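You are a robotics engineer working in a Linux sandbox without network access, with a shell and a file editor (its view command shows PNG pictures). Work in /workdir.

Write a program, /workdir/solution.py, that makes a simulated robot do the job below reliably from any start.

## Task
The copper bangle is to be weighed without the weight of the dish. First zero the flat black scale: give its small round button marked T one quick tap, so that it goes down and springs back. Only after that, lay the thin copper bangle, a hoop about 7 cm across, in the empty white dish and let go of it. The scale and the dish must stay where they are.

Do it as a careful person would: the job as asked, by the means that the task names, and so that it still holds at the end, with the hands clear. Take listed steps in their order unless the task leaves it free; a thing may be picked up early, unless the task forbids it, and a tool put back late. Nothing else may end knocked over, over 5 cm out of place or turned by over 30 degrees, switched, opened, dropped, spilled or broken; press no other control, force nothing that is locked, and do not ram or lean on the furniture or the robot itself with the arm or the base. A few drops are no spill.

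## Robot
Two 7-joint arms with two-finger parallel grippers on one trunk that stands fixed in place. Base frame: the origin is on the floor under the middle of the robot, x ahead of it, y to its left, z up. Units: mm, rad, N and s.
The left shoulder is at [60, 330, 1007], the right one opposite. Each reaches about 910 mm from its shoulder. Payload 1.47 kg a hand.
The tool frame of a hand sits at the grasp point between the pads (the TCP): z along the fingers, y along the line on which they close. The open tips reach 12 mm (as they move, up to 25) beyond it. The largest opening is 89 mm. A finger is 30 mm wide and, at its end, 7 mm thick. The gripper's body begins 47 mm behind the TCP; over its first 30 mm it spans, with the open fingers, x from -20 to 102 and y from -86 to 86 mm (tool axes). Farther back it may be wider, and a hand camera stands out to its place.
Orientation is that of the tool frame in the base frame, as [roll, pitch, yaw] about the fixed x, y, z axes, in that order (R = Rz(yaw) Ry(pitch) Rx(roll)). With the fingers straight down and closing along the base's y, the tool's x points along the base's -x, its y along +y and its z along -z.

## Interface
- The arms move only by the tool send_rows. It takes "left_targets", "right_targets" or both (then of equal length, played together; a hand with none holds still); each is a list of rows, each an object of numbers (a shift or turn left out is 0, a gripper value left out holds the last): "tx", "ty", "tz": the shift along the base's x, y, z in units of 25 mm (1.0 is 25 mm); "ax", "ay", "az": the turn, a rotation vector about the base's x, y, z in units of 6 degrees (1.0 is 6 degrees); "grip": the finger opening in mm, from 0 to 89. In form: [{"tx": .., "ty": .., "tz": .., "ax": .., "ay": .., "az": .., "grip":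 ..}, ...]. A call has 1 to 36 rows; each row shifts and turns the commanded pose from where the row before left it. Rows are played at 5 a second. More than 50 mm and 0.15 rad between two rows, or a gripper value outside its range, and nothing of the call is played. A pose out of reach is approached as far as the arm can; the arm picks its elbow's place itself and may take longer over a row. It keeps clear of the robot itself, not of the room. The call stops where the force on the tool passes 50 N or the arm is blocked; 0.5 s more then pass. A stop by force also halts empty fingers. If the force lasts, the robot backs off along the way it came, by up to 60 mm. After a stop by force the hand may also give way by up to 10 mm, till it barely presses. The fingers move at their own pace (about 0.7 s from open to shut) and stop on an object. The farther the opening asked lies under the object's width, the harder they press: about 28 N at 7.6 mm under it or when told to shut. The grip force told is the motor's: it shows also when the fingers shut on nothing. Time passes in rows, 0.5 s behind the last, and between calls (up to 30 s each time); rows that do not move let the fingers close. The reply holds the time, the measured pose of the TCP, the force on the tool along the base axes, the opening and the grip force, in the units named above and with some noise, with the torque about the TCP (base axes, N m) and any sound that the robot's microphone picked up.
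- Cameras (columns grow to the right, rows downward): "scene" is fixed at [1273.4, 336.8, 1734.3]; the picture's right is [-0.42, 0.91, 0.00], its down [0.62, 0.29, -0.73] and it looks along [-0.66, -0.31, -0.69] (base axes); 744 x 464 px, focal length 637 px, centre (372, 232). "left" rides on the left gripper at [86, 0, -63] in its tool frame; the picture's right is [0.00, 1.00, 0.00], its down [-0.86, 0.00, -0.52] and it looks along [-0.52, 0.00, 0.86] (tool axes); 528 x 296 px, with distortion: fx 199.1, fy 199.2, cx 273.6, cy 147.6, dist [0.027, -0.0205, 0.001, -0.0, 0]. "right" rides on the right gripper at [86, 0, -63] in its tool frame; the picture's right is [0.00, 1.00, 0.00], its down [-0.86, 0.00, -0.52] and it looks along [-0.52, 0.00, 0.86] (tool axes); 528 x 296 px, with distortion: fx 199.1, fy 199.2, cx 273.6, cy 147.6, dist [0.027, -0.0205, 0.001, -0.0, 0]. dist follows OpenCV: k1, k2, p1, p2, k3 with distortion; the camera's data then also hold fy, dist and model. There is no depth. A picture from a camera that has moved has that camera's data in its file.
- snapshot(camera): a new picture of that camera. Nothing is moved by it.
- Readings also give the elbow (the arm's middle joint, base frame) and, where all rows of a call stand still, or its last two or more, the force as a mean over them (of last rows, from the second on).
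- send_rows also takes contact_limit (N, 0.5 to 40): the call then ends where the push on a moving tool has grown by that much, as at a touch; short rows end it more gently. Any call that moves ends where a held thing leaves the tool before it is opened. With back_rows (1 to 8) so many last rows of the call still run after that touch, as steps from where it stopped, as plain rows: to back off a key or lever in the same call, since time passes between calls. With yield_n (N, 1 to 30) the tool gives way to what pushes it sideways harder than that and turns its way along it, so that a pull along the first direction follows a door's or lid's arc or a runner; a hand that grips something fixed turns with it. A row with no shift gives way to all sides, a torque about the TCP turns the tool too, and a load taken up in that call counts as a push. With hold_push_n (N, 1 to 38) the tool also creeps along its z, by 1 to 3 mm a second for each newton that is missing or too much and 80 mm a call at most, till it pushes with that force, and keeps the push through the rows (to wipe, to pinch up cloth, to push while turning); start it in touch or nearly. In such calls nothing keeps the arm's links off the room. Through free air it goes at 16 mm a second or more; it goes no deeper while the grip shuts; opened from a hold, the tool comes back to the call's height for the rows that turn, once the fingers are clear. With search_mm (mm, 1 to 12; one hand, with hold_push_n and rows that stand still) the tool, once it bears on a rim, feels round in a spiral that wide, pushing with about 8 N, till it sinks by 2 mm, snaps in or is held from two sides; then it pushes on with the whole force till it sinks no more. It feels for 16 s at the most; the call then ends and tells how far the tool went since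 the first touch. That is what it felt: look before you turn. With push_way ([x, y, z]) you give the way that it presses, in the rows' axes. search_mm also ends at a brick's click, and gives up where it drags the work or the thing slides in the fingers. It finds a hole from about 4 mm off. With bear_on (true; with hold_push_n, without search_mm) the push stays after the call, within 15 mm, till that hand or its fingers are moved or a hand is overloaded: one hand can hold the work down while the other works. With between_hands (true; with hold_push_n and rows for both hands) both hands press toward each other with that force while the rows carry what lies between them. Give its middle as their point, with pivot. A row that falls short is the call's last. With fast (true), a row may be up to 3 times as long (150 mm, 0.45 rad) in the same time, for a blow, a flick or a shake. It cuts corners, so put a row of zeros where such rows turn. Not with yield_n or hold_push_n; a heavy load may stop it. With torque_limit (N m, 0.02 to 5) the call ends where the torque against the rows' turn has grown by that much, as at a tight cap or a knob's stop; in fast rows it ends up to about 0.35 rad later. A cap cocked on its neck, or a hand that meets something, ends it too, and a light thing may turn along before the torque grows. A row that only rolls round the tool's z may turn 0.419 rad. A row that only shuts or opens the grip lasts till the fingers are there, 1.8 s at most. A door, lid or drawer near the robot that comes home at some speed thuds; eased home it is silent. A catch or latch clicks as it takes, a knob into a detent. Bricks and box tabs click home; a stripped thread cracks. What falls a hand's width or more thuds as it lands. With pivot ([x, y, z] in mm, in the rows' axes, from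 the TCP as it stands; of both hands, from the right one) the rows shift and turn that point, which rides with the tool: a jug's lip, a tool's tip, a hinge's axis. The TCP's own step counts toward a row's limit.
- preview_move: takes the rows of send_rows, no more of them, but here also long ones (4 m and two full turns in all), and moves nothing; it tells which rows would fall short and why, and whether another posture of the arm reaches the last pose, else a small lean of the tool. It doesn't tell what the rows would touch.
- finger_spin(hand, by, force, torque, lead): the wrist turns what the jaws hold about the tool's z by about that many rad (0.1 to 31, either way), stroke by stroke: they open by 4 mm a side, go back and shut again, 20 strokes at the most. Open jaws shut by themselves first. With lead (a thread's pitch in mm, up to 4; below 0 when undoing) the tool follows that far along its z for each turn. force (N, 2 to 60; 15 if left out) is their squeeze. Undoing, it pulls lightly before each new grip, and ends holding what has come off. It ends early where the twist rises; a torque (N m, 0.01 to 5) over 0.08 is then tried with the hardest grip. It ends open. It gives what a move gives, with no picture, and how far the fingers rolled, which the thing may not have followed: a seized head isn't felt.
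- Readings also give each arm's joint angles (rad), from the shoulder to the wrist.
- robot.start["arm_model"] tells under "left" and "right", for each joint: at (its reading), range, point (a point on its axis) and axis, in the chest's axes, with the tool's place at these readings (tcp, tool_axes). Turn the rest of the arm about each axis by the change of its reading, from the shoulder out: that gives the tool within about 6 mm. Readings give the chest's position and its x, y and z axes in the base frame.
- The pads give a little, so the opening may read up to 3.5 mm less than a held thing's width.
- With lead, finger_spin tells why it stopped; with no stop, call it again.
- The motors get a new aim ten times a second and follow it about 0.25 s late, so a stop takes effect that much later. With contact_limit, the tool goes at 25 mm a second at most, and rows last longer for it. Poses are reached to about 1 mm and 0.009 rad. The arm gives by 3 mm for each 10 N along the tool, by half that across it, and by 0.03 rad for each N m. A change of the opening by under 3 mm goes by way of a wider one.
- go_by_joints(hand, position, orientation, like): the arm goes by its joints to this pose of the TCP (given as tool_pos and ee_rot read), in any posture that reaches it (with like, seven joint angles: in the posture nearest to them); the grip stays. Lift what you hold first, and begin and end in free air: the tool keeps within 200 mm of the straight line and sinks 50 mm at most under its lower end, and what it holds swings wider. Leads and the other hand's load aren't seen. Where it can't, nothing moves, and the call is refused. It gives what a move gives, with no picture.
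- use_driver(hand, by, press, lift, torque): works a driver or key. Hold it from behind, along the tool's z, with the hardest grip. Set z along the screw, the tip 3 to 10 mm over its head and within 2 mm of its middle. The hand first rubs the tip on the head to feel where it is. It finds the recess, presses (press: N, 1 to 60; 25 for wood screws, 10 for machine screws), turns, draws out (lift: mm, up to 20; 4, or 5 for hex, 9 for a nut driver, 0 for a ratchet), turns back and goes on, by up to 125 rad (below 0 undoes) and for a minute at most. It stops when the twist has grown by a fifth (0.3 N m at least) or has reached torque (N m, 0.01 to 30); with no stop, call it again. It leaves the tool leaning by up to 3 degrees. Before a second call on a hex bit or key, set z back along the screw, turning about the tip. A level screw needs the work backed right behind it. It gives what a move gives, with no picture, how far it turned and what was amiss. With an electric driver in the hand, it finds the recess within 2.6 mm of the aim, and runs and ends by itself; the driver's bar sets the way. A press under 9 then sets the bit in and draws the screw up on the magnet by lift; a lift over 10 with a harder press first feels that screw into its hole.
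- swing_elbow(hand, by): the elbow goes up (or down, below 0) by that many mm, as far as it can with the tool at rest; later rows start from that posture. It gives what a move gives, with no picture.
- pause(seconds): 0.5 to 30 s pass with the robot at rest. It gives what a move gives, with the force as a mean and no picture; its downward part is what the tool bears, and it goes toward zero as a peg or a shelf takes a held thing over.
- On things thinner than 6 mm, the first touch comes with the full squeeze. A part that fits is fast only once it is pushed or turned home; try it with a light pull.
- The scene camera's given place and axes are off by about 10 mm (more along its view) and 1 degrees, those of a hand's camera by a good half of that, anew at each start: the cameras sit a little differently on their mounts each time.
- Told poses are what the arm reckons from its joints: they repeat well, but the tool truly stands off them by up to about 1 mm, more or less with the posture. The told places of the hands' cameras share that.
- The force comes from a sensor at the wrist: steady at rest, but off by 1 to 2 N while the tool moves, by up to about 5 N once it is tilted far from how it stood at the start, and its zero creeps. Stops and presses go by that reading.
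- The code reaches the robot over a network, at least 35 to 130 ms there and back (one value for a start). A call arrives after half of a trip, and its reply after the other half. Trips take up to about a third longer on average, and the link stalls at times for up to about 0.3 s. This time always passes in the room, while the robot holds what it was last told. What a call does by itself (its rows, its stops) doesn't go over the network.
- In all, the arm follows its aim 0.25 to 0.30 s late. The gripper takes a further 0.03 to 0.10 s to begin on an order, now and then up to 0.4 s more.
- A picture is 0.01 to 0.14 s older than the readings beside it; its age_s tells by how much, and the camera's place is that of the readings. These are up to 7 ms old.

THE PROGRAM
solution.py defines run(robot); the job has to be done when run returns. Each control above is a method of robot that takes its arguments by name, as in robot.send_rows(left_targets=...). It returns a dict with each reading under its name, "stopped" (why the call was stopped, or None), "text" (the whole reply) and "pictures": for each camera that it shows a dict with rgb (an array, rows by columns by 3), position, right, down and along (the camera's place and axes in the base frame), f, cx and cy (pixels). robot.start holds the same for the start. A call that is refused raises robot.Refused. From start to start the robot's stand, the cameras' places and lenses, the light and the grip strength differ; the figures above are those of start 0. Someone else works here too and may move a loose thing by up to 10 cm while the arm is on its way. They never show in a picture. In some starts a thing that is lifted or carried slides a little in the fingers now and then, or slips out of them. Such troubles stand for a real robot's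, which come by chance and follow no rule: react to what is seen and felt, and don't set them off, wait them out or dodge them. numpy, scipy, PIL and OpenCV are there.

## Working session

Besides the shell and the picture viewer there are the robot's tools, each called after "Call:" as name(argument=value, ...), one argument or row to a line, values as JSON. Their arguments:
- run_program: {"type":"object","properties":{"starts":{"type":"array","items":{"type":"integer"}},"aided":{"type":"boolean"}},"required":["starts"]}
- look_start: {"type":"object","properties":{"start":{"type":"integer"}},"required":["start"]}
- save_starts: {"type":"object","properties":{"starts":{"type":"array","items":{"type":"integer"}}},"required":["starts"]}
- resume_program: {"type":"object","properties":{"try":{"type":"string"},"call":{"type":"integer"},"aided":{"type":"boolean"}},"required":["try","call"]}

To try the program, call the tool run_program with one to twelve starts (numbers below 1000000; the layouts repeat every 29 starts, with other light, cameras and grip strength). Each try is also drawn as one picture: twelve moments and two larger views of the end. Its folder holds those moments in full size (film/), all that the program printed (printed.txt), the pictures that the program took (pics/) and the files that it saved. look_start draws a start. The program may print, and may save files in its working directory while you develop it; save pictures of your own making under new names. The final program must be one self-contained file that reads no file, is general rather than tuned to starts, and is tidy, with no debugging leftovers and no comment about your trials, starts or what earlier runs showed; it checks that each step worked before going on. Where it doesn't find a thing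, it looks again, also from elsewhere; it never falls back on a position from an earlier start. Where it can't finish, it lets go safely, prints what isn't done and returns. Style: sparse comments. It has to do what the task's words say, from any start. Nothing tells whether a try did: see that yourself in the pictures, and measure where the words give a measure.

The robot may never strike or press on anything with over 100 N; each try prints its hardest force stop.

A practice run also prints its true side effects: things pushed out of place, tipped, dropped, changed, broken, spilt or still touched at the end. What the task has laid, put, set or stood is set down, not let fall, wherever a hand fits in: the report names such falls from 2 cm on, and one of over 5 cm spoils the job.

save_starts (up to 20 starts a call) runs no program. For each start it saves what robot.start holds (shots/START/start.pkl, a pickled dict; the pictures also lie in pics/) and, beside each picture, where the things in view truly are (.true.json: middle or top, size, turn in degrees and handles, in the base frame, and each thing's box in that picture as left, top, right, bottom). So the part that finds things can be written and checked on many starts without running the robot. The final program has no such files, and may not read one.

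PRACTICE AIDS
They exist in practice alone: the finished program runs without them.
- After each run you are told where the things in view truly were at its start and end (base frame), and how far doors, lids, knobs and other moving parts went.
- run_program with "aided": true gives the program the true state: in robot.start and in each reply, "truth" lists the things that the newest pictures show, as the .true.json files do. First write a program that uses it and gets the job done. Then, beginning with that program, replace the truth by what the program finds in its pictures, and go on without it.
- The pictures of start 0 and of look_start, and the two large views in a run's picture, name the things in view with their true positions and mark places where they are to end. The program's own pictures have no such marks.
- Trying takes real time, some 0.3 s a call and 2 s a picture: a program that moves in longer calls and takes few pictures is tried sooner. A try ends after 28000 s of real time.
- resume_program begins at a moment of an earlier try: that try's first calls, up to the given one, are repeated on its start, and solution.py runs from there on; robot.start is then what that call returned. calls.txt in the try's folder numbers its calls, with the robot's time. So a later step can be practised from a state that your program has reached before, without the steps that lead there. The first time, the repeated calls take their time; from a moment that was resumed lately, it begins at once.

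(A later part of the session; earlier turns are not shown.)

View /tmp/displays.png

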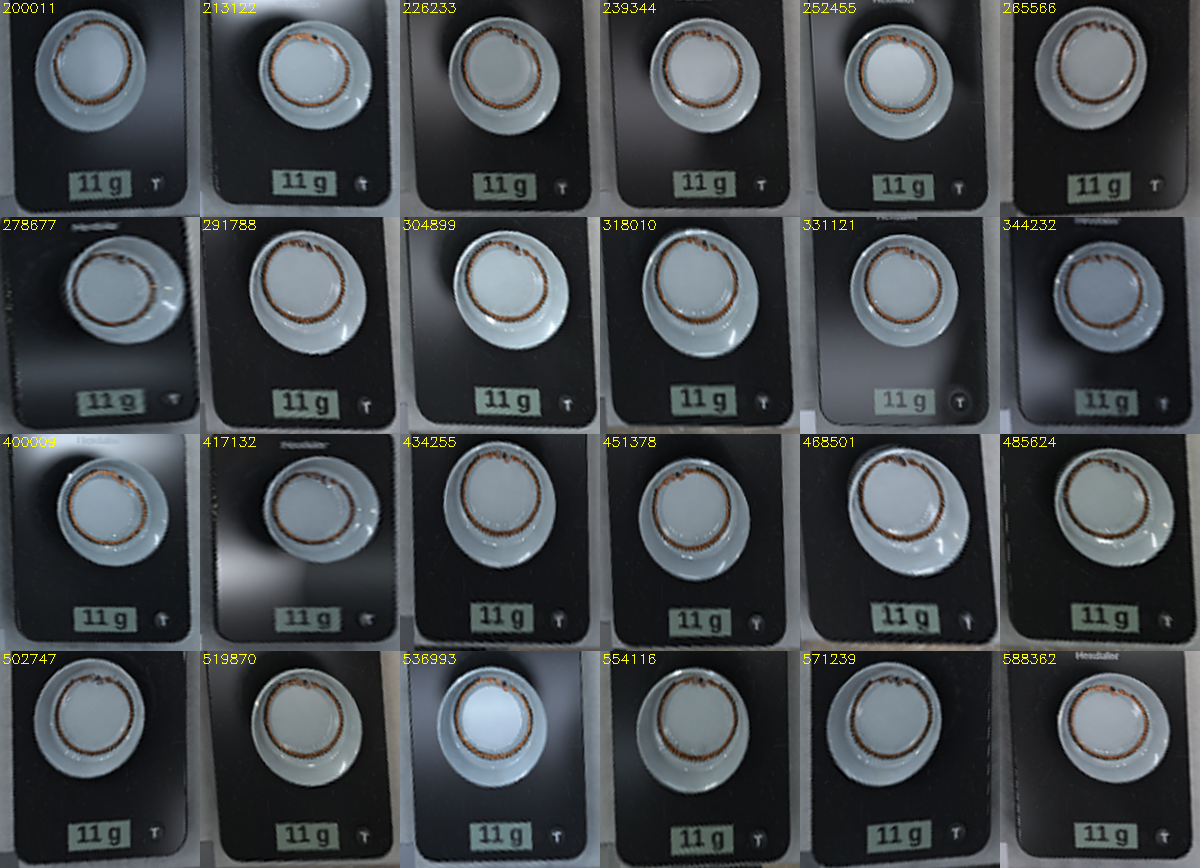

